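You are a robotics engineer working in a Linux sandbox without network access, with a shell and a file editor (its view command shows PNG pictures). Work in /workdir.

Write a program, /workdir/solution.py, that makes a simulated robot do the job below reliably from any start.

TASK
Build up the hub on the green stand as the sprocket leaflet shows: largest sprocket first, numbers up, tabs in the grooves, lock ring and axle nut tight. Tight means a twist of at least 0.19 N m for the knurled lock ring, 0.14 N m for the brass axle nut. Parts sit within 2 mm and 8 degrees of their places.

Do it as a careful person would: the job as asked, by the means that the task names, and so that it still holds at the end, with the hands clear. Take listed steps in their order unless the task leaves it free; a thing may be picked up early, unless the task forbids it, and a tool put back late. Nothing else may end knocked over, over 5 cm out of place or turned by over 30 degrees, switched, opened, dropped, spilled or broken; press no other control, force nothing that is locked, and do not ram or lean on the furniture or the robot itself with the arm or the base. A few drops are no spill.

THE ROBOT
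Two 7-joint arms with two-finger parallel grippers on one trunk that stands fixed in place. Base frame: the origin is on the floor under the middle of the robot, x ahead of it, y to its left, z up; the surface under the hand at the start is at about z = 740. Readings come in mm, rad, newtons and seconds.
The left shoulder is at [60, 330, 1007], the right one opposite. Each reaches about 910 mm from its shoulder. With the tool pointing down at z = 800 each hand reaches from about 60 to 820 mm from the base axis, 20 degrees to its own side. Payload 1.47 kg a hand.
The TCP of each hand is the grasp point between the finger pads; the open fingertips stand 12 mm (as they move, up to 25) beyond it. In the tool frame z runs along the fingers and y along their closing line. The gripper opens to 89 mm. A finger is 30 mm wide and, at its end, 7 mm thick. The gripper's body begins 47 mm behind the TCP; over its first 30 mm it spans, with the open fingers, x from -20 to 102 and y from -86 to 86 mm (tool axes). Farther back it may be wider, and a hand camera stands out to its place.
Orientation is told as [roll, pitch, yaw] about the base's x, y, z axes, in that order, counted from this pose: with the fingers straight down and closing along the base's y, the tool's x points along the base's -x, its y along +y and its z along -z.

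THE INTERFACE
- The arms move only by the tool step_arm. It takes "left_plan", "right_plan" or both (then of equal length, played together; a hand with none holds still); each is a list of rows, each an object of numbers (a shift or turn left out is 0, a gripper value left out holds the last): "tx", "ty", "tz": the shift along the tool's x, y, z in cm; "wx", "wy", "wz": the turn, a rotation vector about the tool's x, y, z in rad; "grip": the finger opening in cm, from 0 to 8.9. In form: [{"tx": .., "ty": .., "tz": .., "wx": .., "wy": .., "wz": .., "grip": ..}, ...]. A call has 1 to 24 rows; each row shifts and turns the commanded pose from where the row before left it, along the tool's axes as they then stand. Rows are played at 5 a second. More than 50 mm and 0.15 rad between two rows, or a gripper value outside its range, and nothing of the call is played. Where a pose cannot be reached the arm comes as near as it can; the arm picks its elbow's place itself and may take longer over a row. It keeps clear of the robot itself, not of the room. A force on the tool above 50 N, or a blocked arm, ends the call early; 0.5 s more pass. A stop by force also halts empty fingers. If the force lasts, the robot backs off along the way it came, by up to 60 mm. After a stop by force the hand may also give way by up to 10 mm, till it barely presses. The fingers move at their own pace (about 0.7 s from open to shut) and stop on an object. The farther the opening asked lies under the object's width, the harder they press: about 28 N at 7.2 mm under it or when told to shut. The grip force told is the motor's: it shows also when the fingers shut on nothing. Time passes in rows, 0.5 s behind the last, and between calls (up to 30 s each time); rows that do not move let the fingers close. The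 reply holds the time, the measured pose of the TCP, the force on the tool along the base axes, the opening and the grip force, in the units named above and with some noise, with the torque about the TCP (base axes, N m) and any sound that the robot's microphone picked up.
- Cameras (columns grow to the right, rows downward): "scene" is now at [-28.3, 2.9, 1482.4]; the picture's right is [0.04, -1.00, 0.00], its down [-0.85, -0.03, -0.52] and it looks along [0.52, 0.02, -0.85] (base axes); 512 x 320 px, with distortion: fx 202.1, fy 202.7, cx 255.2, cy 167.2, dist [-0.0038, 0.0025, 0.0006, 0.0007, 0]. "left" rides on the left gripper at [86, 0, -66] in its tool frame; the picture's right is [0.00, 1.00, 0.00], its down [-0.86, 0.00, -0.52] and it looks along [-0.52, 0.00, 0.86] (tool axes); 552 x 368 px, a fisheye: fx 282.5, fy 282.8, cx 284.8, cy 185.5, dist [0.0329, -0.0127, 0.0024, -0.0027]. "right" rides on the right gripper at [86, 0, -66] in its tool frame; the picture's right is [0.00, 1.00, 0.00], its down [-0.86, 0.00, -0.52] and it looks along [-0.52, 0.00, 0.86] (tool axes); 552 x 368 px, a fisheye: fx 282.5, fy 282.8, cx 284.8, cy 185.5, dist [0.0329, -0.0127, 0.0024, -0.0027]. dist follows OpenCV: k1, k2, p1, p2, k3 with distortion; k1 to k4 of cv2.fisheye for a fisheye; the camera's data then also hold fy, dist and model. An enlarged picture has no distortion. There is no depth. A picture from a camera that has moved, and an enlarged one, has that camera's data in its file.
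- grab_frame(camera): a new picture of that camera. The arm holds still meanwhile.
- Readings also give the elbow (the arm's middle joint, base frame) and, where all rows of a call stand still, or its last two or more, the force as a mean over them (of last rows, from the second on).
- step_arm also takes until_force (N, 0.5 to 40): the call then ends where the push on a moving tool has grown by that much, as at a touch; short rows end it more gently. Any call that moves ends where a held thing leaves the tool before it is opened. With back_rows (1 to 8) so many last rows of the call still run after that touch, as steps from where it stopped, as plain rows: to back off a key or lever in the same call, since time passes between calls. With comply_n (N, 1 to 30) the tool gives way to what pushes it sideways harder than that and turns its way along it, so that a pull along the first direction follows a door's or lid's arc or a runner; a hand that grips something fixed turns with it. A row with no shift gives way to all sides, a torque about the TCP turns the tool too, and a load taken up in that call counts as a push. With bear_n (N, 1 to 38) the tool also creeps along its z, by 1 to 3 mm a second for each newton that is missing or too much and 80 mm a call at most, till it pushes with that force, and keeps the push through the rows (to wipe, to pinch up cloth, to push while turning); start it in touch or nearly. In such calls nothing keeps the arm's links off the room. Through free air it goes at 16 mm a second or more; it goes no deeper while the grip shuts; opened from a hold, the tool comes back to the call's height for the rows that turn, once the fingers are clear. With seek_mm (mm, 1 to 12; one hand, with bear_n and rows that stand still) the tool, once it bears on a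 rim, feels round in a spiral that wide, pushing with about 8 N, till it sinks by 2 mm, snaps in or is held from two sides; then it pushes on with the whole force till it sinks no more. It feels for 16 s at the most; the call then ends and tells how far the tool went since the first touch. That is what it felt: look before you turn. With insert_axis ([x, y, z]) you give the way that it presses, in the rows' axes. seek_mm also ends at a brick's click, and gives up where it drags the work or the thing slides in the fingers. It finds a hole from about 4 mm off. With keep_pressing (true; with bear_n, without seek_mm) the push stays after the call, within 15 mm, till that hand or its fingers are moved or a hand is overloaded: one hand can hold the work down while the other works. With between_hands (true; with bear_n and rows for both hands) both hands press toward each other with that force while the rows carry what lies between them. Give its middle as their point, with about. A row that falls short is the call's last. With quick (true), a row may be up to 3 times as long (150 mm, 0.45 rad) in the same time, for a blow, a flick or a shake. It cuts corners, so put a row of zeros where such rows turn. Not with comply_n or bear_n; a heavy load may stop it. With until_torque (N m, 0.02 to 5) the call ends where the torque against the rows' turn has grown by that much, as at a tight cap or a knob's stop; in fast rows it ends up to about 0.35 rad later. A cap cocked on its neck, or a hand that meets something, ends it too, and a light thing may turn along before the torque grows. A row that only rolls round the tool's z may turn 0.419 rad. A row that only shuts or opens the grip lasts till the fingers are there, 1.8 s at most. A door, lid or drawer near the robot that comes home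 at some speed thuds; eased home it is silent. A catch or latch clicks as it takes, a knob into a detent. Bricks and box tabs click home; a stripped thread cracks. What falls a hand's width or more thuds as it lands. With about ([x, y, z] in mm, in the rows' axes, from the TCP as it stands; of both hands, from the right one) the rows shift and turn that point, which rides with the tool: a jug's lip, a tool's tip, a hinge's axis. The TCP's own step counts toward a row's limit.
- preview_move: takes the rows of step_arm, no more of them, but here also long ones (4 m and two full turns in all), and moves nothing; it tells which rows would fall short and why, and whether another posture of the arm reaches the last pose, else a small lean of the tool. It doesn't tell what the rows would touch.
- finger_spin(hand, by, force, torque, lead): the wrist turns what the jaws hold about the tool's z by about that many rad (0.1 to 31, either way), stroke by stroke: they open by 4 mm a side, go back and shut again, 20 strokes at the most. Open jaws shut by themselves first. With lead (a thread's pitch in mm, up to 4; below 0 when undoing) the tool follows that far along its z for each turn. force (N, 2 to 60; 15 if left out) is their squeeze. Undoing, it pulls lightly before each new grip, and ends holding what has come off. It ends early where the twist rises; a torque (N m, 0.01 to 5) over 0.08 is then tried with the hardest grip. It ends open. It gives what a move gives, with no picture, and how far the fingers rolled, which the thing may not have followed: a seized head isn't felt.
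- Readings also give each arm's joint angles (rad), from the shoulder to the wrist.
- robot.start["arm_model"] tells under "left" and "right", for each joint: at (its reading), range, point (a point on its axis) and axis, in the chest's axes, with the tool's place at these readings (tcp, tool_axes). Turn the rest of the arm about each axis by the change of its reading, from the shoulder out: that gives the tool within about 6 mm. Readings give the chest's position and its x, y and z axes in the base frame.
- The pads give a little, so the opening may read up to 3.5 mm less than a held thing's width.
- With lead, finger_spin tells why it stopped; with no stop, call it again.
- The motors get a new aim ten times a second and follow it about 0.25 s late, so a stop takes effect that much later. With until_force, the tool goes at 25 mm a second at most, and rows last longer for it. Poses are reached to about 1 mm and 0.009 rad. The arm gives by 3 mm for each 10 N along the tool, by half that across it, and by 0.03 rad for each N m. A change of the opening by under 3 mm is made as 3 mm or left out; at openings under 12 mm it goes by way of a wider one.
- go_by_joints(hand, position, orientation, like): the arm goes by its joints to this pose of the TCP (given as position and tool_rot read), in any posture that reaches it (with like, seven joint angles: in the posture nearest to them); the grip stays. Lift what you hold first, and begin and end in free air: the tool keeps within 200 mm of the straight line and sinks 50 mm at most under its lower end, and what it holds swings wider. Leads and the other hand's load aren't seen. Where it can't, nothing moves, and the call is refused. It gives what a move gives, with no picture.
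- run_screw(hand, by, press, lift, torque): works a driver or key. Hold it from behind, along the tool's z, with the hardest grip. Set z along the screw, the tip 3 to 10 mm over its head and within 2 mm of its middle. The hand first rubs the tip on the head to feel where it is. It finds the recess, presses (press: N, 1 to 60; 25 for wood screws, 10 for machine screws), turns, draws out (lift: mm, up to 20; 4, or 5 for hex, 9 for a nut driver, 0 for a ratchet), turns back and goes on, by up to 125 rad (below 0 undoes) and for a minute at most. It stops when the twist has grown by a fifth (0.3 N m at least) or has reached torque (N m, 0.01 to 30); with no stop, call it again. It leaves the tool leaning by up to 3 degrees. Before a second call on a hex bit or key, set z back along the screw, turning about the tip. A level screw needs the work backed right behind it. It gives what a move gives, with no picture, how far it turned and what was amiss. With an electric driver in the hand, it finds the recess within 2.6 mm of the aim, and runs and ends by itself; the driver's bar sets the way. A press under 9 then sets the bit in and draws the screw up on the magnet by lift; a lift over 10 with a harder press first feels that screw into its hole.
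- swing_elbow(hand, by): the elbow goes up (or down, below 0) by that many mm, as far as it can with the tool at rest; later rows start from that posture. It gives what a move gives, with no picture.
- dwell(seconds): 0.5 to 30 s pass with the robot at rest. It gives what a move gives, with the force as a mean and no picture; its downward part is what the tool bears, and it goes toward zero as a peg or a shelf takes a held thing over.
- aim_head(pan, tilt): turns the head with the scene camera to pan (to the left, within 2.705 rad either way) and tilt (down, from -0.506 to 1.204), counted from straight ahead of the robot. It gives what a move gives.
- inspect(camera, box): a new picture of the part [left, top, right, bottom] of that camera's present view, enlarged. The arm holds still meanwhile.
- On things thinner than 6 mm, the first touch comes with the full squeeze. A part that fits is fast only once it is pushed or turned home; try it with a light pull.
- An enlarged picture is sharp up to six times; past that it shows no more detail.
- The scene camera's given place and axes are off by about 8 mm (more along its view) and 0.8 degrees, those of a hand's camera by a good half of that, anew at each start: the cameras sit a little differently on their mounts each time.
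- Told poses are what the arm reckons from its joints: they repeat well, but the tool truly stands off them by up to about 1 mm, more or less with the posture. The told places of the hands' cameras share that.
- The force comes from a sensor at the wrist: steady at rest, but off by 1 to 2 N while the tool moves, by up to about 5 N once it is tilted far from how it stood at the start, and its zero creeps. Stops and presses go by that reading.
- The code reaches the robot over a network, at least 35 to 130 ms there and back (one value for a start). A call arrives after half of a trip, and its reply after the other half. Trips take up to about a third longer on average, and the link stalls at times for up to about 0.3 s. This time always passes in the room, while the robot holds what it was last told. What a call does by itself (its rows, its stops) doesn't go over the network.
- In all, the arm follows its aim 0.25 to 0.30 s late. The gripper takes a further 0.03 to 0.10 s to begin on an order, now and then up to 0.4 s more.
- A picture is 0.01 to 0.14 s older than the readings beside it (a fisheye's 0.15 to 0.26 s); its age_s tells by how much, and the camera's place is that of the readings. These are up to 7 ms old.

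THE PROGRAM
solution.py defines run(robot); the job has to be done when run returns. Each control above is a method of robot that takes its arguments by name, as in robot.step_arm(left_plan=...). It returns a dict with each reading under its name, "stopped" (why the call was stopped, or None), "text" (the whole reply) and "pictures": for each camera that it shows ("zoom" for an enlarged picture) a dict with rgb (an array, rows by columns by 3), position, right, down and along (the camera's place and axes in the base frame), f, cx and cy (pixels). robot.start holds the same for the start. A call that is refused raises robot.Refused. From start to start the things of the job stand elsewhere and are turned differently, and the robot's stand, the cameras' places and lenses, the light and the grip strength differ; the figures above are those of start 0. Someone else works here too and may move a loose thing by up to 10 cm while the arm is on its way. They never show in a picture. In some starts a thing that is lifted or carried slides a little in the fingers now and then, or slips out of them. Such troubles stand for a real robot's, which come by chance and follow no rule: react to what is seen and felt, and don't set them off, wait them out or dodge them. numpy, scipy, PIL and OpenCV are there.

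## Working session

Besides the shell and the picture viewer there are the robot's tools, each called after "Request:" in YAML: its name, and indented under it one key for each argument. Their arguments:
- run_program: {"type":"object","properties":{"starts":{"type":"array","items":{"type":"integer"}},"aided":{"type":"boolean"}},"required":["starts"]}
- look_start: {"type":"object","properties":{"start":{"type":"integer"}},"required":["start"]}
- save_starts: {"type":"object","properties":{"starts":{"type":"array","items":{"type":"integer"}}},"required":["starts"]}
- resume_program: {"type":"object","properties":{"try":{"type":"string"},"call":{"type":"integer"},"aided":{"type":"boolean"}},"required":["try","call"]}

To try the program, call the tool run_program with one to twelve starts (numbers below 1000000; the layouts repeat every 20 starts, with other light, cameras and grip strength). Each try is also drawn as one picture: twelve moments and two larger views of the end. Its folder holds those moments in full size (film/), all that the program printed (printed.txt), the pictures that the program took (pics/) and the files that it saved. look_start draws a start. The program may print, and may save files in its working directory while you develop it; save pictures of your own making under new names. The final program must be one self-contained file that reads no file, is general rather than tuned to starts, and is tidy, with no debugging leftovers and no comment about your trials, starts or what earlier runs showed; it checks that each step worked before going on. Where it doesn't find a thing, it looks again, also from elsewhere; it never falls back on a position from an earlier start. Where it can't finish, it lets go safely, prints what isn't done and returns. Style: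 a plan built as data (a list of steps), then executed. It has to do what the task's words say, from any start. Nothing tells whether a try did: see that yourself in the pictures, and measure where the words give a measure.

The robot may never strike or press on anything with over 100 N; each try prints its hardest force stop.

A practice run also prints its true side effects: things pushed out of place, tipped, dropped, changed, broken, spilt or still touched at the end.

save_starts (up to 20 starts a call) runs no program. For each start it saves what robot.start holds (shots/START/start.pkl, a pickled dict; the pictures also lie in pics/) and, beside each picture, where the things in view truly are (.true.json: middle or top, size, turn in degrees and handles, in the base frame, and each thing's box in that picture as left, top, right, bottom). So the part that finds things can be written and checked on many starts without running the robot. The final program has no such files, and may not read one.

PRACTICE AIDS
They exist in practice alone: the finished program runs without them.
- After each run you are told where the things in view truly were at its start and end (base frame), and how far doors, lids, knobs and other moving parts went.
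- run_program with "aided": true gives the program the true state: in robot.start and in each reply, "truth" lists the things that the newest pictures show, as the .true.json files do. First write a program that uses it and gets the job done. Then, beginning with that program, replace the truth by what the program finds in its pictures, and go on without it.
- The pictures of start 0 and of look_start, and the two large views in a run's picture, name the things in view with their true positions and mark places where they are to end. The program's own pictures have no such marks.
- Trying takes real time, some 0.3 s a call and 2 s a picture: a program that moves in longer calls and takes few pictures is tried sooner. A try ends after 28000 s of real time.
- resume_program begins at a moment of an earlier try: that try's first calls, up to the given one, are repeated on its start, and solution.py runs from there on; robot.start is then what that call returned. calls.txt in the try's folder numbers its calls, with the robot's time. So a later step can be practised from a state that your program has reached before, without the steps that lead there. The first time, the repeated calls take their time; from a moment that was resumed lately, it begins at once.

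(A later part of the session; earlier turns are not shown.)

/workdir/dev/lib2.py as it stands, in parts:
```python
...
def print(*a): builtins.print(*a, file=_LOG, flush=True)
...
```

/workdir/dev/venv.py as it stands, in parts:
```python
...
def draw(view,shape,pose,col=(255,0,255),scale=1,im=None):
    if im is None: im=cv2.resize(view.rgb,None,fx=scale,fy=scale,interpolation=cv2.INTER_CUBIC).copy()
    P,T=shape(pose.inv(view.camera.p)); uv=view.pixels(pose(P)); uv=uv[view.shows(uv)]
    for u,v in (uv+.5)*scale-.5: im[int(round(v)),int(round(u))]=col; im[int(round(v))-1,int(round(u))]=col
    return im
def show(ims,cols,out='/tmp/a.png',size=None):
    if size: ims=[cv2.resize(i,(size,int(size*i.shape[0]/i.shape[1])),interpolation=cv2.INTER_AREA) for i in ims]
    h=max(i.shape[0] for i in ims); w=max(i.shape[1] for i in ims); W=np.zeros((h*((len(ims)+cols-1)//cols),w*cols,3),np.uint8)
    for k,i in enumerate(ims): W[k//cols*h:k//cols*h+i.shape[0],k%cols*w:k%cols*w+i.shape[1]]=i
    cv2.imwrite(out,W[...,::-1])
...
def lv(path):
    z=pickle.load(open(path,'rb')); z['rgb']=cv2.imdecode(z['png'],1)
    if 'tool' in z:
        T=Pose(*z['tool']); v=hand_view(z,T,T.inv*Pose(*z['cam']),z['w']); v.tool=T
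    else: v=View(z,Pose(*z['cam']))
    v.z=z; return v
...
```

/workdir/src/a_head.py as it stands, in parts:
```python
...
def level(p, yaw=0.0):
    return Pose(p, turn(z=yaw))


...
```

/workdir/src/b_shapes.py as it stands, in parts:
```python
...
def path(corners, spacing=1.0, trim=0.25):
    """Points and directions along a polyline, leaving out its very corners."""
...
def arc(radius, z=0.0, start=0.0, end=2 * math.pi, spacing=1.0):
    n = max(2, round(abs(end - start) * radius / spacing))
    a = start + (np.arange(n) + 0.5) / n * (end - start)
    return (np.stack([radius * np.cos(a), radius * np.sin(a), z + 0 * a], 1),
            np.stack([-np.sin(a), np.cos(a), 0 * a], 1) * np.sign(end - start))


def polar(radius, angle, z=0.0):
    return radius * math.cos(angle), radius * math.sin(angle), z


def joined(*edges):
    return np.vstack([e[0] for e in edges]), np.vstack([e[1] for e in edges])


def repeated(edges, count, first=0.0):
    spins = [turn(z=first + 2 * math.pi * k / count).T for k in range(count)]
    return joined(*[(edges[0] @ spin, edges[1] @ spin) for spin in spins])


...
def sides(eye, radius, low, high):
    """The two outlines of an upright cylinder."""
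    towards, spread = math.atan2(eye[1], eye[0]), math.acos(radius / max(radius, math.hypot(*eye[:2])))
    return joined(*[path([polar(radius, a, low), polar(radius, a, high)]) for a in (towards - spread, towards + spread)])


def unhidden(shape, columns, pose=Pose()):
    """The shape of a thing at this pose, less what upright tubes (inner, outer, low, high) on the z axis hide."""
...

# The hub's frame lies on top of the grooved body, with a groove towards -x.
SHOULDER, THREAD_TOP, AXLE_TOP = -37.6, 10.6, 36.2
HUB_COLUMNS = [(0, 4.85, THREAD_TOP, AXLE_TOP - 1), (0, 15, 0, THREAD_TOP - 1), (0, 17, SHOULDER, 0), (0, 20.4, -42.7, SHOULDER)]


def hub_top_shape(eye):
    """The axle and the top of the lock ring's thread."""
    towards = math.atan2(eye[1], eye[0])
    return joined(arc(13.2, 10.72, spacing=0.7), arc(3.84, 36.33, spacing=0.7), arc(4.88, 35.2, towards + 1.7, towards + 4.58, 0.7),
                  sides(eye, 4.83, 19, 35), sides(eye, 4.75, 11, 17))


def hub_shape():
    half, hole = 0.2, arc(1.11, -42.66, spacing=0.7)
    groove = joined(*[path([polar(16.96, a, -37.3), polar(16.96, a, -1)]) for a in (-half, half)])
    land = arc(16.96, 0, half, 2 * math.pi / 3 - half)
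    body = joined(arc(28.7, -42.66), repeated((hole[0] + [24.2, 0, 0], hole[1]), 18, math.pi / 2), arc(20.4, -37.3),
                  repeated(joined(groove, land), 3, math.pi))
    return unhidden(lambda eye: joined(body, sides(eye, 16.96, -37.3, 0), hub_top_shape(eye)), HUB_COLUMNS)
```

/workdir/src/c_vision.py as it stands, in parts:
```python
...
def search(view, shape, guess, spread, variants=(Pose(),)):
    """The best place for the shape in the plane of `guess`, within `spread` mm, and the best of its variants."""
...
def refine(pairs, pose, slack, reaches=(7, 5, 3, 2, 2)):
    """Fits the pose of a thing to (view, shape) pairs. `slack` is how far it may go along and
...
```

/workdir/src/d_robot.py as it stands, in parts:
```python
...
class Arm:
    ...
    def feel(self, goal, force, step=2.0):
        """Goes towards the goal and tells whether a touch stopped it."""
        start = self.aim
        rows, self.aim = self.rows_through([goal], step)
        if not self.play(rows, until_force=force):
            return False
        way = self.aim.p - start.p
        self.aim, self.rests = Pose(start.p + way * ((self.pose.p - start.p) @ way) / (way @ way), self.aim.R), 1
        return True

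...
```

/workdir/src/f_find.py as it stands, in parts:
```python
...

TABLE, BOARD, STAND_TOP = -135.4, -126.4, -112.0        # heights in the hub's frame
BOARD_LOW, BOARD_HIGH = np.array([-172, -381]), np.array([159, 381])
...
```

```bash
cd /workdir && for s in 0 3; do awk '/=====/{f=1} f' runs/027_start$s/log.txt | grep '\*' | grep -v -E 'look|grasp|again' | cut -c6-130 | awk '/^try/{printf "%s ",$0; next} {print}' | sed 's/  */ /g'; done
```

```text
===== spacer ring
held [-0.29 -0.56 0.43] [-0.07 0. 0. ] 0.89
hub [-0.15 -0.13 -0. ] 0.83
held [ 0. -0. -0.01] [-0.03 0.02 -0. ] 0.84
hub [-0.09 -0.48 -0. ] 0.74
boss False [0.38 0.16 3.26]
probe 2 [-0. -1.] True [ 0.58 -2.48 3.36] 2.48
probe 2 [0. 1.] False [-0.26 4.02 3.86] 4.02
probe 2 [ 1. -0.] True [3.6 0.12 4.46] 3.6
probe 2 [-1. 0.] True [-3.46 0.32 3.96] 3.46
centre, play [0.07 0.77 3.39]
probe 1.2 [-0. -1.] True [-0.66 -2.38 4.16] 2.38
probe 1.2 [0. 1.] False [-0.06 4.42 4.16] 4.42
probe 1.2 [ 1. -0.] True [ 3.2 -0.48 4.16] 3.2
probe 1.2 [-1. 0.] False [-3.48 0.52 4.16] 3.48
centre, play [-0.14 1.02 3.37]
try (0, 0) False from [-0.3 -0.04] to [-0.2 0.06] z -1.54 swing [-0. 0.01 0.07] [ 0.03 0.2 -0. ] 0.92
try (0, 1.0) True from [-0.3 1.16] to [0.1 0.64] z -1.74 swing [-0. -0.01 0.06] [ 0.19 0.22 -0. ] 0.92
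try (0, -1.0) True from [-0.4 -0.54] to [ 0.2 -0.74] z -1.04 swing [ 0.07 0.01 -0.04] [ 0.05 0.3 -0. ] 0.92
try (0.5, 0) True from [0.7 0.16] to [0.9 0.46] z -1.54 swing [-0.03 0.01 0.11] [ 0.08 0.25 -0. ] 0.92
try (-0.5, 0) True from [ 0. -0.44] to [-0.6 -0.06] z -1.04 swing [ 0.07 0. -0.05] [ 0.13 0.45 -0. ] 0.92
try (0.8, 0) True from [ 1.3 -0.16] to [0.9 0.06] z -0.84 swing [0.01 0. 0.04] [ 0.06 0.41 -0. ] 0.91
try (-0.8, 0) True from [-1. -0.24] to [-0.5 -0.04] z -1.24 swing [0.01 0.02 0.06] [-0.08 0.61 -0. ] 0.92
try (1.1, 0) True from [ 1. -0.04] to [0.75 0.36] z -1.44 swing [ 0.02 0.02 -0.04] [-0.03 -0.09 0. ] 0.92
try (-1.1, 0) True from [-1.1 -0.34] to [-0.4 -0.14] z -1.14 swing [0.04 0.01 0.01] [-0.02 0.34 -0. ] 0.92
try (1.5, 0) True from [1.4 0.26] to [1.05 0.16] z -0.94 swing [0.01 0.02 0.07] [ 0. 0.07 -0. ] 0.92
try (-1.5, 0) True from [-1. 0.16] to [-0.9 0.06] z -0.44 swing [ 0.07 0.01 -0.07] [ 0.05 0.01 -0. ] 0.93
===== 21-tooth sprocket
held [ 0.32 -0.18 -0.47] [-0.46 0.01 0.05] 0.85
hub [-0.34 -0.62 -0. ] 0.68
held [-0.03 -0.01 0.03] [0.05 0.07 0.01] 0.86
hub [-0.26 -1.28 -0. ] 0.82
boss False [0.35 0.14 4.12]
probe 2 [-1. 0.] True [-0.09 0.44 4.12] 0.09
probe 2 [ 0.5 -0.87] True [ 0.9 -0.86 3.82] 1.2
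probe 2 [0.5 0.87] True [1.23 2.54 4.22] 2.81
centre, play [1.28 0.93 1.37]
probe 1.2 [-1. 0.] True [-1.9 0.74 4.22] 1.9
probe 1.2 [ 0.5 -0.87] True [ 0.99 -1.07 4.4 ] 1.42
probe 1.2 [0.5 0.87] True [1.23 2.42 4.01] 2.71
centre, play [0.11 0.74 2.01]
try (0, 0) True from [0.11 0.32] to [0.51 0.42] z -0.18 swing [-1.06 0.01 -0.06] [-0.04 -1.77 -0.11] 0.85
try (0, 1.0) True from [0.51 1.02] to [0.31 1.13] z 0.42 swing [-1.09 0. -0.06] [-0.06 -1.79 -0.13] 0.85
try (0, -1.0) True from [-0.4 -0.77] to [-0.4 -0.87] z 0.52 swing [-1.15 0. 0.04] [-0.02 -1.26 -0.1 ] 0.85
try (0.5, 0) True from [0.71 0.33] to [0.61 0.23] z 0.12 swing [-1.19 0.01 -0.01] [-0.05 -1.7 -0.12] 0.85
try (-0.5, 0) True from [-0.82 -0.17] to [-0.74 0.06] z 0.64 swing [-1.17 0. 0. ] [-0.03 -1.35 -0.12] 0.85
try (0.8, 0) False from [0.68 0.36] to [0.68 0.16] z -2.11 swing [-1.24 0. -0. ] [-0.05 -1.65 -0.12] 0.86
try (-0.8, 0) True from [-0.42 0.27] to [-0.22 0.17] z 0.49 swing [-1.29 0. 0.15] [-0.01 -0.52 -0.12] 0.86
===== 19-tooth sprocket
held [-0.53 0.45 0.3 ] [-0.44 0.35 -0.09] 0.89
hub [ 1.14 0.37 -0. ] 0.87
held [ 0.01 -0.01 -0.02] [ 0.03 -0. 0.02] 0.89
hub [ 0.22 0.66 -0. ] 0.72
boss False [ 0.29 -0.49 4. ]
probe 2 [-1. 0.] True [-0.24 -0.81 3.7 ] 0.24
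probe 2 [ 0.5 -0.87] True [ 0.96 -0.99 3.7 ] 1.34
probe 2 [0.5 0.87] True [0.97 0.01 4.7 ] 0.49
centre, play [ 0.45 -0.49 0.69]
probe 1.2 [-1. 0.] True [ 0. -0.57 4.4 ] -0.0
probe 1.2 [ 0.5 -0.87] True [ 0.98 -1.18 3.5 ] 1.51
probe 1.2 [0.5 0.87] True [ 0.3 -0.28 3.1 ] -0.09
centre, play [ 0.48 -0.92 0.47]
try (0, 0) True from [0.42 0.33] to [0.42 0.33] z -0.2 swing [ 0.02 -0. -0.04] [ 0.01 -0.33 -0.04] 0.87
try (0, 1.0) True from [0.07 0.88] to [-0.13 0.99] z -0.4 swing [ 0.04 -0. -0.05] [ 0.01 -0.45 -0.04] 0.87
try (0, -1.0) True from [ 0.09 -0.6 ] to [-0.01 -0.6 ] z 1.3 swing [ 0.02 -0. -0.04] [ 0.01 -0.45 -0.04] 0.87
try (0.5, 0) True from [ 0.28 -0.49] to [0.22 0.31] z -0.3 swing [ 0.02 -0. -0.05] [ 0.01 -0.54 -0.05] 0.87
try (-0.5, 0) True from [-1.02 0.52] to [-0.71 0.45] z -0.9 swing [ 0.02 0. -0.05] [ 0.02 -0.51 -0.05] 0.88
try (0.8, 0) True from [ 0.86 -0.43] to [ 0.85 -0.33] z 1.6 swing [ 0.01 0. -0.05] [ 0.02 -0.5 -0.06] 0.88
try (-0.8, 0) True from [-0.27 0.58] to [-0.43 0.07] z -0.4 swing [ 0.02 -0. -0.06] [ 0.03 -0.48 -0.07] 0.88
===== 24-tooth sprocket
held [-0.53 0.68 0.02] [-0.83 0.3 0.97] 0.82
hub [ 0.26 -0.76 -0. ] 0.94
held [-0.08 -0.04 0.03] [-0.12 0.14 -0.05] 0.8
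hub [-0.06 -1.1 -0. ] 0.94
boss False [0.04 0.27 3.9 ]
probe 2 [-1. 0.] True [-1.86 0.08 3.9 ] 1.86
probe 2 [ 0.5 -0.87] True [ 0.97 -1.65 4.13] 1.92
probe 2 [0.5 0.87] True [1.11 2.11 3.93] 2.38
centre, play [0.19 0.27 2.05]
probe 1.2 [-1. 0.] True [-2.22 0.16 4.33] 2.22
probe 1.2 [ 0.5 -0.87] True [ 0.97 -1.55 4.43] 1.83
probe 1.2 [0.5 0.87] True [1.32 2.03 3.83] 2.41
centre, play [-0.07 0.34 2.16]
try (0, 0) True from [-0.33 -0.67] to [-0.18 -0.52] z -1.27 swing [0.01 0.05 0.03] [ 0.16 -0.77 -0. ] 0.8
try (0, 1.0) True from [0.32 0.88] to [0.48 0.6 ] z -1.19 swing [0.02 0.02 0.01] [ 0.13 -1.11 -0.01] 0.81
try (0, -1.0) True from [-0.14 -1.01] to [ 0.19 -0.74] z -0.89 swing [ 0.04 0.04 -0.01] [ 0.14 -1.29 -0.04] 0.81
try (0.5, 0) False from [-0.21 -0.26] to [ 0.15 -0.28] z -2.69 swing [ 0.05 0.07 -0.02] [ 0.25 -1.31 0.02] 0.8
try (-0.5, 0) False from [-0.49 0.29] to [-0.35 0.02] z -2.35 swing [0.01 0.02 0. ] [ 0.15 -1.18 -0.04] 0.79
try (0.8, 0) True from [0.59 0.53] to [ 1.3 -0.57] z -1.0 swing [0.05 0.04 0.01] [ 0.19 -1.44 -0.05] 0.81
try (-0.8, 0) True from [-0.28 -0.51] to [-0.28 0.08] z -2.56 swing [ 0.03 0.01 -0. ] [ 0.15 -1.35 -0.06] 0.78
===== spacer ring
held [-0.12 0.24 0.18] [-0.1 0.08 0. ] 0.84
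hub [-0.19 0.02 -0. ] 0.82
held [-0.04 -0.04 0.11] [-0. 0.1 0. ] 0.8
hub [-0.01 -0.3 -0. ] 0.69
boss False [-0.18 0.38 3.79]
probe 2 [ 0. -1.] True [ 0.25 -2.32 3.99] 2.32
probe 2 [-0. 1.] False [0.32 4.18 4.49] 4.18
probe 2 [1. 0.] True [3.42 0.08 4.09] 3.42
probe 2 [-1. -0.] True [-3.26 0.48 3.99] 3.25
centre, play [0.08 0.93 3.29]
probe 1.2 [ 0. -1.] True [-0.27 -2.32 3.79] 2.32
probe 1.2 [-0. 1.] False [0.06 3.78 4.39] 3.78
probe 1.2 [1. 0.] True [3.52 0.36 4.09] 3.52
probe 1.2 [-1. -0.] True [-3.26 0.18 4.19] 3.25
centre, play [0.13 0.73 3.22]
try (0, 0) False from [-0.45 -0.11] to [-0.55 -0.31] z -2.71 swing [-0.09 0.04 0.11] [-0.21 -0.15 0. ] 0.89
try (0, 1.0) True from [-0.45 0.69] to [-0.05 0.79] z -1.81 swing [0.01 0.03 0.01] [-0.18 -0.11 0. ] 0.92
try (0, -1.0) True from [ 0.05 -1.21] to [-0.17 -0.61] z -1.61 swing [-0.02 0.02 0.02] [-0.14 -0.27 0. ] 0.93
try (0.5, 0) True from [-0.15 0.29] to [0.85 0.29] z -1.31 swing [ 0.02 0.02 -0.04] [-0.17 -0.47 0. ] 0.91
try (-0.5, 0) False from [-0.45 -0.11] to [-0.35 0.09] z -2.01 swing [-0.01 0.03 0.02] [-0.19 -0.47 0. ] 0.92
try (0.8, 0) True from [1.25 0.29] to [0.95 0.23] z -1.01 swing [ 0.06 0.02 -0.06] [-0.12 -0.62 0. ] 0.9
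try (-0.8, 0) True from [-0.95 0.34] to [-0.6 0.36] z -1.61 swing [ 0.09 0.02 -0.07] [-0.12 -0.45 0. ] 0.9
try (1.1, 0) True from [1.3 0.15] to [1.05 0.26] z -1.01 swing [ 0.03 0.02 -0.06] [-0.17 -1.02 0. ] 0.92
try (-1.1, 0) True from [-1.81 -0.31] to [-1.21 -0.41] z -0.81 swing [ 0.06 0.02 -0.07] [-0.11 -0.81 0. ] 0.91
try (1.5, 0) True from [ 0.89 -0.31] to [ 1.29 -0.41] z -0.91 swing [ 0.08 0.02 -0.15] [-0.19 -2.29 -0. ] 0.9
try (-1.5, 0) True from [-1.8 0.79] to [-1.4 0.59] z -0.01 swing [ 0.11 0.01 -0.16] [-0.08 -2. -0. ] 0.91
===== 21-tooth sprocket
held [ 0.34 -0.32 -0.57] [-0.1 0.13 -0.07] 0.81
hub [-1.6 -0.96 0. ] 0.25
held [-0.01 0.01 -0. ] [-0. 0.06 -0.02] 0.84
hub [ 0.1 -1.04 -0. ] 0.82
boss False [0.51 0.1 4.06]
probe 2 [-1. 0.] True [-0.09 0.6 3.96] 0.09
probe 2 [ 0.5 -0.87] True [ 0.31 -0.8 4.06] 0.85
probe 2 [0.5 0.87] True [0.91 2.19 3.75] 2.35
centre, play [1.01 0.87 1.09]
probe 1.2 [-1. 0.] True [-2.07 0.38 3.95] 2.07
probe 1.2 [ 0.5 -0.87] True [ 0.93 -1.61 4.25] 1.86
probe 1.2 [0.5 0.87] True [0.91 1.98 4.03] 2.17
centre, play [-0.04 0.17 2.03]
try (0, 0) False from [0.09 0.25] to [-0. -0.05] z -2.09 swing [-1.42 -0.01 0.18] [-0.15 0.09 -0.07] 0.85
try (0, 1.0) True from [-0.1 1.07] to [-0. 0.87] z 0.03 swing [-1.5 -0.01 0.15] [-0.16 -0.27 -0.06] 0.83
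try (0, -1.0) True from [-0.3 -1.65] to [-0.3 -1.45] z 0.33 swing [-1.58 -0. 0.24] [-0.12 0.29 -0.02] 0.84
try (0.5, 0) False from [ 0.32 -0.15] to [ 0.32 -0.13] z -2.82 swing [-1.6 -0.01 0.26] [-0.17 0.44 -0.06] 0.84
try (-0.5, 0) True from [-0.68 -0.13] to [-0.38 0.35] z -0.52 swing [-1.63 -0.01 0.31] [-0.16 0.62 -0.05] 0.84
try (0.8, 0) True from [ 0.62 -0.05] to [0.62 0.17] z 0.28 swing [-1.68 -0.01 0.16] [-0.17 -0.15 -0.06] 0.83
try (-0.8, 0) True from [-1.23 0.18] to [-1.23 0.25] z -0.04 swing [-1.71 -0.01 0.21] [-0.16 0.04 -0.05] 0.83
===== 19-tooth sprocket
held [-0.39 0.54 0.59] [-0.02 0.27 0.22] 0.9
hub [-0.03 0.12 -0. ] 0.87
held [ 0.02 0.01 -0.02] [-0.01 0.02 -0.01] 0.88
hub [-0.25 0.71 -0. ] 0.81
boss False [ 0.52 -0.46 4. ]
probe 2 [-1. 0.] True [ 0.76 -0.31 3.6 ] -0.76
probe 2 [ 0.5 -0.87] False [ 1.16 -2.61 4.4 ] 2.84
probe 2 [0.5 0.87] True [ 0.67 -0.41 3.7 ] -0.02
centre, play [ 1.45 -1.65 0.69]
probe 1.2 [-1. 0.] True [-0.24 -0.84 3.6 ] 0.24
probe 1.2 [ 0.5 -0.87] True [ 1.25 -1.21 4.1 ] 1.67
probe 1.2 [0.5 0.87] True [ 1.39 -0.09 3.89] 0.61
centre, play [ 0.6 -0.61 0.84]
try (0, 0) True from [-0.4 -0.24] to [ 0.27 -0.38] z -0.6 swing [ 0.01 -0. -0.09] [ 0.03 -0.1 0.03] 0.9
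try (0, 1.0) True from [0.07 0.72] to [0.06 0.62] z -1.0 swing [ 0.01 0. -0.11] [ 0.06 -0.38 0.04] 0.88
try (0, -1.0) True from [ 0.46 -0.51] to [ 0.45 -0.6 ] z 1.1 swing [-0. 0.01 -0.1 ] [ 0.06 -0.38 0.05] 0.88
try (0.5, 0) True from [ 0.36 -0.5 ] to [0.32 0.1 ] z 0.9 swing [-0. 0. -0.11] [ 0.06 -0.39 0.06] 0.88
try (-0.5, 0) True from [ 0.47 -0.34] to [-0.53 0.37] z -1.2 swing [ 0.01 0. -0.13] [ 0.07 -0.45 0.06] 0.89
try (0.8, 0) True from [ 0.3 -0.51] to [ 0.3 -0.51] z 2.5 swing [ 0. 0.01 -0.13] [ 0.08 -0.47 0.06] 0.89
try (-0.8, 0) True from [-0.93 0.31] to [-0.57 -0.23] z -0.6 swing [ 0.01 -0. -0.15] [ 0.08 -0.44 0.06] 0.9
===== 24-tooth sprocket
held [-0.43 0.9 0.18] [-0.06 0.13 0.45] 0.84
hub [-0.12 -0.54 -0. ] 0.96
held [-0.07 -0.04 0.03] [-0.12 0.12 -0.03] 0.85
hub [-0.45 -0.64 -0. ] 0.95
boss False [ 0.26 -0.13 4.24]
probe 2 [-1. 0.] True [-2.15 -0.18 4.07] 2.15
probe 2 [ 0.5 -0.87] True [ 1.24 -1.93 4.08] 2.29
probe 2 [0.5 0.87] True [1.23 2.03 4.17] 2.37
centre, play [0.12 0.04 2.27]
probe 1.2 [-1. 0.] True [-1.99 0.04 4.57] 1.99
probe 1.2 [ 0.5 -0.87] True [ 1.24 -1.85 3.48] 2.22
probe 1.2 [0.5 0.87] True [1.14 1.76 3.85] 2.09
centre, play [ 0.11 -0.08 2.1 ]
try (0, 0) False from [-0.04 -0.06] to [-0.31 -0.4 ] z -1.66 swing [-0.03 0.02 0.05] [ 0.05 -0.25 -0.02] 0.82
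try (0, 1.0) True from [-0.71 0.52] to [0.24 0.77] z -1.03 swing [0. 0.01 0.02] [ 0.07 -0.51 0.01] 0.84
try (0, -1.0) True from [ 0.12 -0.4 ] to [ 0.26 -1.25] z -1.03 swing [ 0.01 0.02 -0. ] [ 0.09 -0.71 0. ] 0.83
try (0.5, 0) True from [0.46 0.24] to [ 0.79 -0.14] z -1.36 swing [ 0.04 0.01 -0.03] [ 0.12 -0.87 0.04] 0.85
try (-0.5, 0) False from [-0.19 -0.08] to [-0.33 -0.2 ] z -2.23 swing [ 0.03 0.04 -0.02] [ 0.18 -0.88 0.05] 0.81
try (0.8, 0) True from [ 1.26 -0.79] to [0.72 0.15] z -1.33 swing [ 0.04 0. -0.03] [ 0.07 -1.08 -0. ] 0.86
try (-0.8, 0) True from [-0.64 -0.26] to [-0.19 -0.47] z -0.53 swing [ 0.06 0.03 -0.04] [ 0.11 -1.15 -0.01] 0.82
```

```bash
cd /workdir && awk '/===== 19/,/===== 24/' runs/027_start3/log.txt | sed 's/gf=//; s/q7=[-0-9.]*//; s/until_force/uf/' | cut -c1-160 | sed -n 14,62p;  awk '/===== 21/,/===== 19/' runs/027_start3/log.txt | sed 's/gf=//; s/q7=[-0-9.]*//; s/until_force/uf/' | cut -c1-160 | sed -n 22,40p
```

```text
#197 t=320.0 step r n=11  p[486.2, -38.8, 930.3] r[0.002, 0.002, -1.484] F[-0.2, -0.3, -0.5] T[0.05, -0.03, 0.0] w=81.5 27.7   
   * held [-0.39  0.54  0.59] [-0.02  0.27  0.22] 0.9
   * hub [-0.03  0.12 -0.  ] 0.87
#199 t=321.5 step r n=3  p[485.2, -38.0, 931.0] r[0.002, 0.002, -1.484] F[-0.1, -0.3, -0.8] T[0.05, -0.02, 0.0] w=81.5 27.9   
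#200 t=323.4 step r n=6 {'uf': 4} p[485.0, -38.2, 902.6] r[0.0, 0.0, -1.484] F[-0.3, -0.3, -0.5] T[0.05, -0.06, 0.01] w=81.5 27.6   
#201 t=324.6 step r n=3  p[485.0, -38.2, 902.5] r[0.002, 0.002, -1.484] F[-0.3, 0.0, -0.5] T[0.01, -0.05, 0.01] w=81.5 27.7   
   * held [ 0.02  0.01 -0.02] [-0.01  0.02 -0.01] 0.88
   * hub [-0.25  0.71 -0.  ] 0.81
#203 t=326.1 step r n=3  p[485.1, -38.1, 902.3] r[0.0, -0.007, -1.484] F[-0.3, -0.3, -0.7] T[0.04, -0.04, 0.0] w=81.5 27.5   
#204 t=327.4 step r n=3  p[485.0, -38.1, 902.3] r[0.0, -0.007, -1.484] F[-0.2, -0.4, -0.6] T[0.06, -0.03, 0.0] w=81.5 27.7   
#205 t=329.5 step r n=7 {'uf': 3} p[485.3, -38.0, 892.7] r[0.0, -0.009, -1.485] F[0.5, -2.1, 0.0] T[0.02, -0.03, 0.01] w=81.5 27.6   
   * boss False [ 0.52 -0.46  4.  ]
#206 t=330.9 step r n=3  p[485.4, -38.0, 892.6] r[0.0, -0.009, -1.485] F[0.5, -2.7, -0.2] T[0.02, -0.04, 0.0] w=81.5 27.3   
#207 t=332.4 step r n=10 {'uf': 2} p[485.5, -37.9, 892.3] r[0.003, -0.005, -1.482] F[0.3, -2.8, -0.2] T[0.01, -0.06, 0.0] w=81.5 27.2  STOP 5 (right): F 
   * probe 2 [-1.  0.] True [ 0.76 -0.31  3.6 ] -0.76
#208 t=333.7 step r n=3  p[485.5, -37.9, 892.5] r[0.003, -0.005, -1.482] F[1.7, -2.7, -1.4] T[0.03, -0.07, 0.02] w=81.5 27.6   
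#209 t=336.2 step r n=9 {'uf': 2} p[485.9, -40.2, 893.1] r[0.003, -0.005, -1.482] F[-0.9, -0.2, -1.0] T[0.06, -0.01, 0.01] w=81.5 27.8   
   * probe 2 [ 0.5  -0.87] False [ 1.16 -2.61  4.4 ] 2.84
#210 t=337.4 step r n=3  p[484.8, -38.4, 893.0] r[0.003, -0.007, -1.484] F[0.4, -2.9, -0.2] T[0.05, -0.05, 0.0] w=81.5 27.5   
#211 t=339.0 step r n=10 {'uf': 2} p[485.4, -38.0, 892.4] r[0.004, -0.005, -1.482] F[1.2, -1.3, -0.4] T[0.01, -0.04, 0.01] w=81.5 27.5  STOP 5 (right): F 
   * probe 2 [0.5  0.87] True [ 0.67 -0.41  3.7 ] -0.02
   * centre, play [ 1.45 -1.65  0.69]
#212 t=340.3 step r n=3  p[484.8, -38.2, 892.6] r[0.006, -0.005, -1.483] F[2.7, -2.7, -0.4] T[0.0, -0.04, 0.03] w=81.5 27.8   
#213 t=342.0 step r n=16 {'uf': 1.2} p[484.5, -38.4, 892.3] r[0.003, -0.007, -1.482] F[0.7, -2.7, -0.1] T[0.01, 0.0, -0.01] w=81.5 27.5  STOP 5 (right): F 
   * probe 1.2 [-1.  0.] True [-0.24 -0.84  3.6 ] 0.24
#214 t=343.3 step r n=3  p[484.8, -38.2, 892.5] r[0.002, -0.007, -1.484] F[0.9, -4.0, -0.8] T[0.04, 0.01, -0.01] w=81.5 28.2   
#215 t=346.8 step r n=15 {'uf': 1.2} p[486.0, -38.8, 892.8] r[0.002, -0.005, -1.481] F[-2.1, -0.5, -0.4] T[0.06, 0.04, 0.0] w=81.5 27.6  STOP 14 (right): F 
   * probe 1.2 [ 0.5  -0.87] True [ 1.25 -1.21  4.1 ] 1.67
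#216 t=348.1 step r n=3  p[486.1, -37.9, 892.8] r[-0.002, 0.005, -1.482] F[0.4, -1.0, -0.4] T[0.04, -0.01, 0.01] w=81.5 27.1   
#217 t=349.3 step r n=15 {'uf': 1.2} p[486.2, -37.8, 892.6] r[-0.002, 0.005, -1.482] F[0.2, -1.1, -0.3] T[0.03, 0.0, 0.01] w=81.5 27.8  STOP 3 (right): F 
   * probe 1.2 [0.5  0.87] True [ 1.39 -0.09  3.89] 0.61
   * centre, play [ 0.6  -0.61  0.84]
#218 t=350.6 step r n=3  p[486.0, -37.6, 890.7] r[-0.004, 0.005, -1.482] F[0.2, -0.4, -0.6] T[0.03, 0.0, 0.01] w=81.5 26.9   
#219 t=351.9 step r n=3  p[485.7, -38.6, 891.5] r[-0.003, -0.003, -1.482] F[-0.1, -0.3, -0.7] T[0.04, -0.01, 0.01] w=81.5 28.1   
#220 t=354.6 step r n=12 {'uf': 1.2} p[485.7, -37.9, 888.1] r[0.003, -0.005, -1.482] F[-0.3, -0.5, 0.1] T[0.06, -0.01, 0.0] w=81.5 27.5  STOP 11 (right): F 
   * try (0, 0) True from [-0.4  -0.24] to [ 0.27 -0.38] z -0.6
   *    swing [ 0.01 -0.   -0.09] [ 0.03 -0.1   0.03] 0.9
#222 t=356.1 step r n=3  p[485.5, -38.3, 890.9] r[0.005, -0.005, -1.482] F[-0.1, -0.4, -0.7] T[0.06, -0.01, 0.0] w=81.5 27.6   
#223 t=357.3 step r n=3  p[484.6, -38.2, 890.7] r[0.005, -0.005, -1.483] F[0.1, -0.9, -1.0] T[0.03, -0.03, 0.0] w=81.5 27.4   
#224 t=360.0 step r n=12 {'uf': 1.2} p[484.7, -38.2, 887.7] r[0.005, -0.005, -1.482] F[-0.2, -0.6, 0.0] T[0.06, -0.02, 0.0] w=81.5 27.7  STOP 10 (right): F 
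   * try (0, 1.0) True from [0.07 0.72] to [0.06 0.62] z -1.0
   *    swing [ 0.01  0.   -0.11] [ 0.06 -0.38  0.04] 0.88
#226 t=361.5 step r n=3  p[484.8, -38.4, 890.8] r[0.005, -0.005, -1.482] F[-0.1, -0.4, -0.8] T[0.06, 0.0, 0.01] w=81.5 27.3   
#227 t=362.7 step r n=3  p[485.9, -37.7, 890.2] r[-0.004, -0.004, -1.482] F[0.3, -1.0, -1.1] T[0.03, -0.02, 0.01] w=81.5 27.5   
#228 t=364.3 step r n=11 {'uf': 1.2} p[486.0, -37.7, 889.8] r[-0.005, -0.004, -1.482] F[0.0, -0.6, -0.8] T[0.06, -0.01, 0.01] w=81.5 27.0  STOP 5 (right): F 
   * try (0, -1.0) True from [ 0.46 -0.51] to [ 0.45 -0.6 ] z 1.1
   *    swing [-0.    0.01 -0.1 ] [ 0.06 -0.38  0.05] 0.88
#230 t=365.7 step r n=3  p[485.9, -37.8, 891.3] r[-0.004, -0.004, -1.482] F[-0.4, -0.3, -0.5] T[0.02, -0.04, 0.01] w=81.5 27.3   
#231 t=367.0 step r n=3  p[485.9, -37.8, 891.1] r[-0.004, -0.004, -1.482] F[-0.3, -0.1, -0.7] T[0.02, -0.04, 0.01] w=81.5 27.3   
#137 t=219.9 step l n=3  p[485.2, -65.0, 900.8] r[0.002, -0.002, 1.571] F[-0.6, 0.0, -0.8] T[-0.02, -0.09, 0.01] w=85.1 27.9   
#138 t=222.0 step l n=7 {'uf': 3} p[485.8, -65.2, 890.6] r[0.002, -0.002, 1.571] F[-0.7, 0.1, -0.7] T[-0.04, -0.09, 0.01] w=85.1 27.6   
   * boss False [0.51 0.1  4.06]
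#139 t=223.2 step l n=3  p[485.9, -65.3, 890.9] r[0.002, -0.002, 1.571] F[-0.7, 0.1, -0.7] T[-0.04, -0.1, 0.01] w=85.1 27.0   
#140 t=224.8 step l n=10 {'uf': 2} p[485.2, -64.7, 890.5] r[0.002, -0.002, 1.571] F[0.1, 1.0, -0.2] T[-0.03, -0.07, 0.0] w=85.1 27.7  STOP 5 (left): F 
   * probe 2 [-1.  0.] True [-0.09  0.6   3.96] 0.09
#141 t=226.1 step l n=3  p[485.2, -64.7, 890.3] r[0.002, -0.002, 1.571] F[-0.2, 0.6, -0.4] T[-0.05, -0.05, 0.01] w=85.1 27.1   
#142 t=227.8 step l n=10 {'uf': 2} p[485.6, -66.1, 890.6] r[0.002, -0.002, 1.571] F[-0.6, 0.5, -0.4] T[-0.09, -0.08, 0.01] w=84.5 25.6  STOP 5 (left): F 
   * probe 2 [ 0.5  -0.87] True [ 0.31 -0.8   4.06] 0.85
#143 t=229.0 step l n=3  p[485.0, -64.9, 890.4] r[0.002, -0.002, 1.571] F[-0.6, 0.4, 0.0] T[-0.08, -0.08, 0.01] w=84.5 26.4   
#144 t=231.2 step l n=9 {'uf': 2} p[486.2, -63.2, 890.1] r[0.002, -0.01, 1.571] F[-0.2, -0.1, -0.7] T[-0.05, -0.06, 0.0] w=84.5 25.4  STOP 8 (left): F 
   * probe 2 [0.5  0.87] True [0.91 2.19 3.75] 2.35
   * centre, play [1.01 0.87 1.09]
#145 t=232.5 step l n=3  p[485.2, -65.1, 890.7] r[0.002, -0.01, 1.571] F[-0.1, 0.2, -0.6] T[-0.04, -0.01, 0.01] w=84.5 25.3   
#146 t=235.2 step l n=15 {'uf': 1.2} p[483.0, -65.0, 890.3] r[0.002, -0.01, 1.562] F[-0.2, 0.5, -0.6] T[-0.08, -0.06, 0.0] w=84.5 25.1  STOP 10 (left): F 
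   * probe 1.2 [-1.  0.] True [-2.07  0.38  3.95] 2.07
#147 t=236.5 step l n=3  p[484.9, -65.2, 890.0] r[0.002, -0.01, 1.562] F[-0.2, 0.2, -1.0] T[-0.06, -0.03, 0.01] w=84.5 24.9   
#148 t=239.2 step l n=16 {'uf': 1.2} p[486.0, -67.0, 890.6] r[0.002, -0.01, 1.562] F[-0.2, 0.8, -0.5] T[-0.08, -0.06, 0.0] w=84.5 25.5  STOP 11 (left): F 
   * probe 1.2 [ 0.5  -0.87] True [ 0.93 -1.61  4.25] 1.86
```

```bash
cd /workdir && python3 - <<'E'
p='src/b_shapes.py'; s=open(p).read()
old=s[s.index("# The hub's frame lies"):]
new='''# The hub's frame lies on top of the grooved body, with a groove towards -x.
SHOULDER, THREAD_TOP, AXLE_TOP = -37.2, 10.8, 36.6
HUB_COLUMNS = [(0, 4.9, THREAD_TOP, AXLE_TOP - 1.1), (0, 15.1, 0, THREAD_TOP - 1.1), (0, 17.14, -37.9, 0), (0, 20.56, -43.04, -37.9)]


def hub_top_shape(eye):
    """The axle and the top of the lock ring's thread."""
    towards = math.atan2(eye[1], eye[0])
    return joined(arc(13.3, THREAD_TOP, spacing=0.7), arc(4.8, THREAD_TOP, towards - 1.3, towards + 1.3, 0.5),
                  arc(3.87, AXLE_TOP, spacing=0.7), arc(4.92, 35.5, towards + 1.7, towards + 4.58, 0.7),
                  sides(eye, 4.87, 19, 35), sides(eye, 4.8, 11, 17))


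def hub_shape():
    half, hole = 0.2, arc(1.12, -43, spacing=0.7)
    groove = joined(*[path([polar(17.1, a, -37.6), polar(17.1, a, -1)]) for a in (-half, half)])
    land = arc(17.1, 0, half, 2 * math.pi / 3 - half)
    body = joined(arc(28.93, -43), repeated((hole[0] + [24.4, 0, 0], hole[1]), 18, math.pi / 2), arc(20.56, -37.6),
                  repeated(joined(groove, land), 3, math.pi))
    return unhidden(lambda eye: joined(body, sides(eye, 17.1, -37.6, 0), hub_top_shape(eye)), HUB_COLUMNS)
'''
s=s.replace(old,new); open(p,'w').write(s)
p='src/f_find.py'; s=open(p).read()
s=s.replace("-135.4, -126.4, -112.0","-134.3, -125.3, -111.0"); open(p,'w').write(s)
E
cat > /tmp/v.py <<'E'
exec(open('/workdir/dev/venv.py').read())
ims=[]
for s in (0,3):
    fs=sorted(glob.glob(f'runs/027_start{s}/v*.pkl')); sh=hub_shape()
    for f in fs[1:3]:
        v=lv(f); g=level([435+50*(s==3),-40,874.3]); p,su=refine([(v,sh)],search(v,sh,g,4),[3,3,3,0,0,0.05]); print(s,f,v.z['arm'],p.p,su)
        if v.z['arm']=='left': H=p
    # rim pictures with the spacer
    for f in fs[8:19:3]:
        v=lv(f); top=unhidden(hub_top_shape,HUB_COLUMNS); h,su=refine([(v,top)],search(v,top,H,2),[1,1,.02,0,0,0],(4,3,2,2)); h2,s2=refine([(v,top)],h,[1,1,2,0,0,0],(3,2,2))
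        print('   ',f,h.p-H.p,round(su,2),h2.p-H.p,round(s2,2))
    ims.append(draw(v,top,h))
    for f in fs[6:8]:
        v=lv(f); top=unhidden(hub_top_shape,HUB_COLUMNS+[(17,22,v.tool.p[2]-H.p[2]-22.5,v.tool.p[2]-H.p[2]-19.5)]); h,su=refine([(v,top)],search(v,top,H,2),[1,1,.02,0,0,0],(4,3,2,2))
        print('  high ',f,h.p-H.p,round(su,2))
show(ims,2)
E
python3 /tmp/v.py
```

```text
0 runs/027_start0/v020.pkl left [435.03 -39.44 874.33] 0.7644588385846508
0 runs/027_start0/v030.pkl right [434.92 -39.78 874.76] 0.7858477092560457
    runs/027_start0/v072.pkl [-0.13 -0.08 -0.  ] 0.69 [-0.12  0.11 -0.19] 0.68
    runs/027_start0/v084.pkl [ 0.18 -0.26 -0.  ] 0.7 [ 0.2  -0.06 -0.19] 0.68
    runs/027_start0/v096.pkl [-0.16 -0.02 -0.  ] 0.66 [-0.16  0.16 -0.19] 0.65
    runs/027_start0/v108.pkl [-0.19 -0.03 -0.  ] 0.71 [-0.17  0.24 -0.27] 0.7
  high  runs/027_start0/v045.pkl [-0.17 -0.08 -0.  ] 0.77
  high  runs/027_start0/v049.pkl [-0.15 -0.27  0.  ] 0.67
3 runs/027_start3/v020.pkl left [485.15 -39.56 874.81] 0.8163601729794582
3 runs/027_start3/v030.pkl right [485.12 -39.4  875.17] 0.8121517754223594
    runs/027_start3/v072.pkl [ 0.05  0.27 -0.  ] 0.67 [ 0.05  0.42 -0.14] 0.68
    runs/027_start3/v084.pkl [ 0.12 -0.08 -0.  ] 0.64 [ 0.12  0.17 -0.25] 0.66
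    runs/027_start3/v096.pkl [ 0.18 -0.01 -0.  ] 0.65 [ 0.19  0.21 -0.24] 0.66
    runs/027_start3/v108.pkl [-0.11  0.29  0.  ] 0.66 [-0.11  0.25  0.04] 0.66
  high  runs/027_start3/v045.pkl [-0.19  0.05 -0.  ] 0.79
  high  runs/027_start3/v049.pkl [-0.03 -0.07  0.  ] 0.72
```

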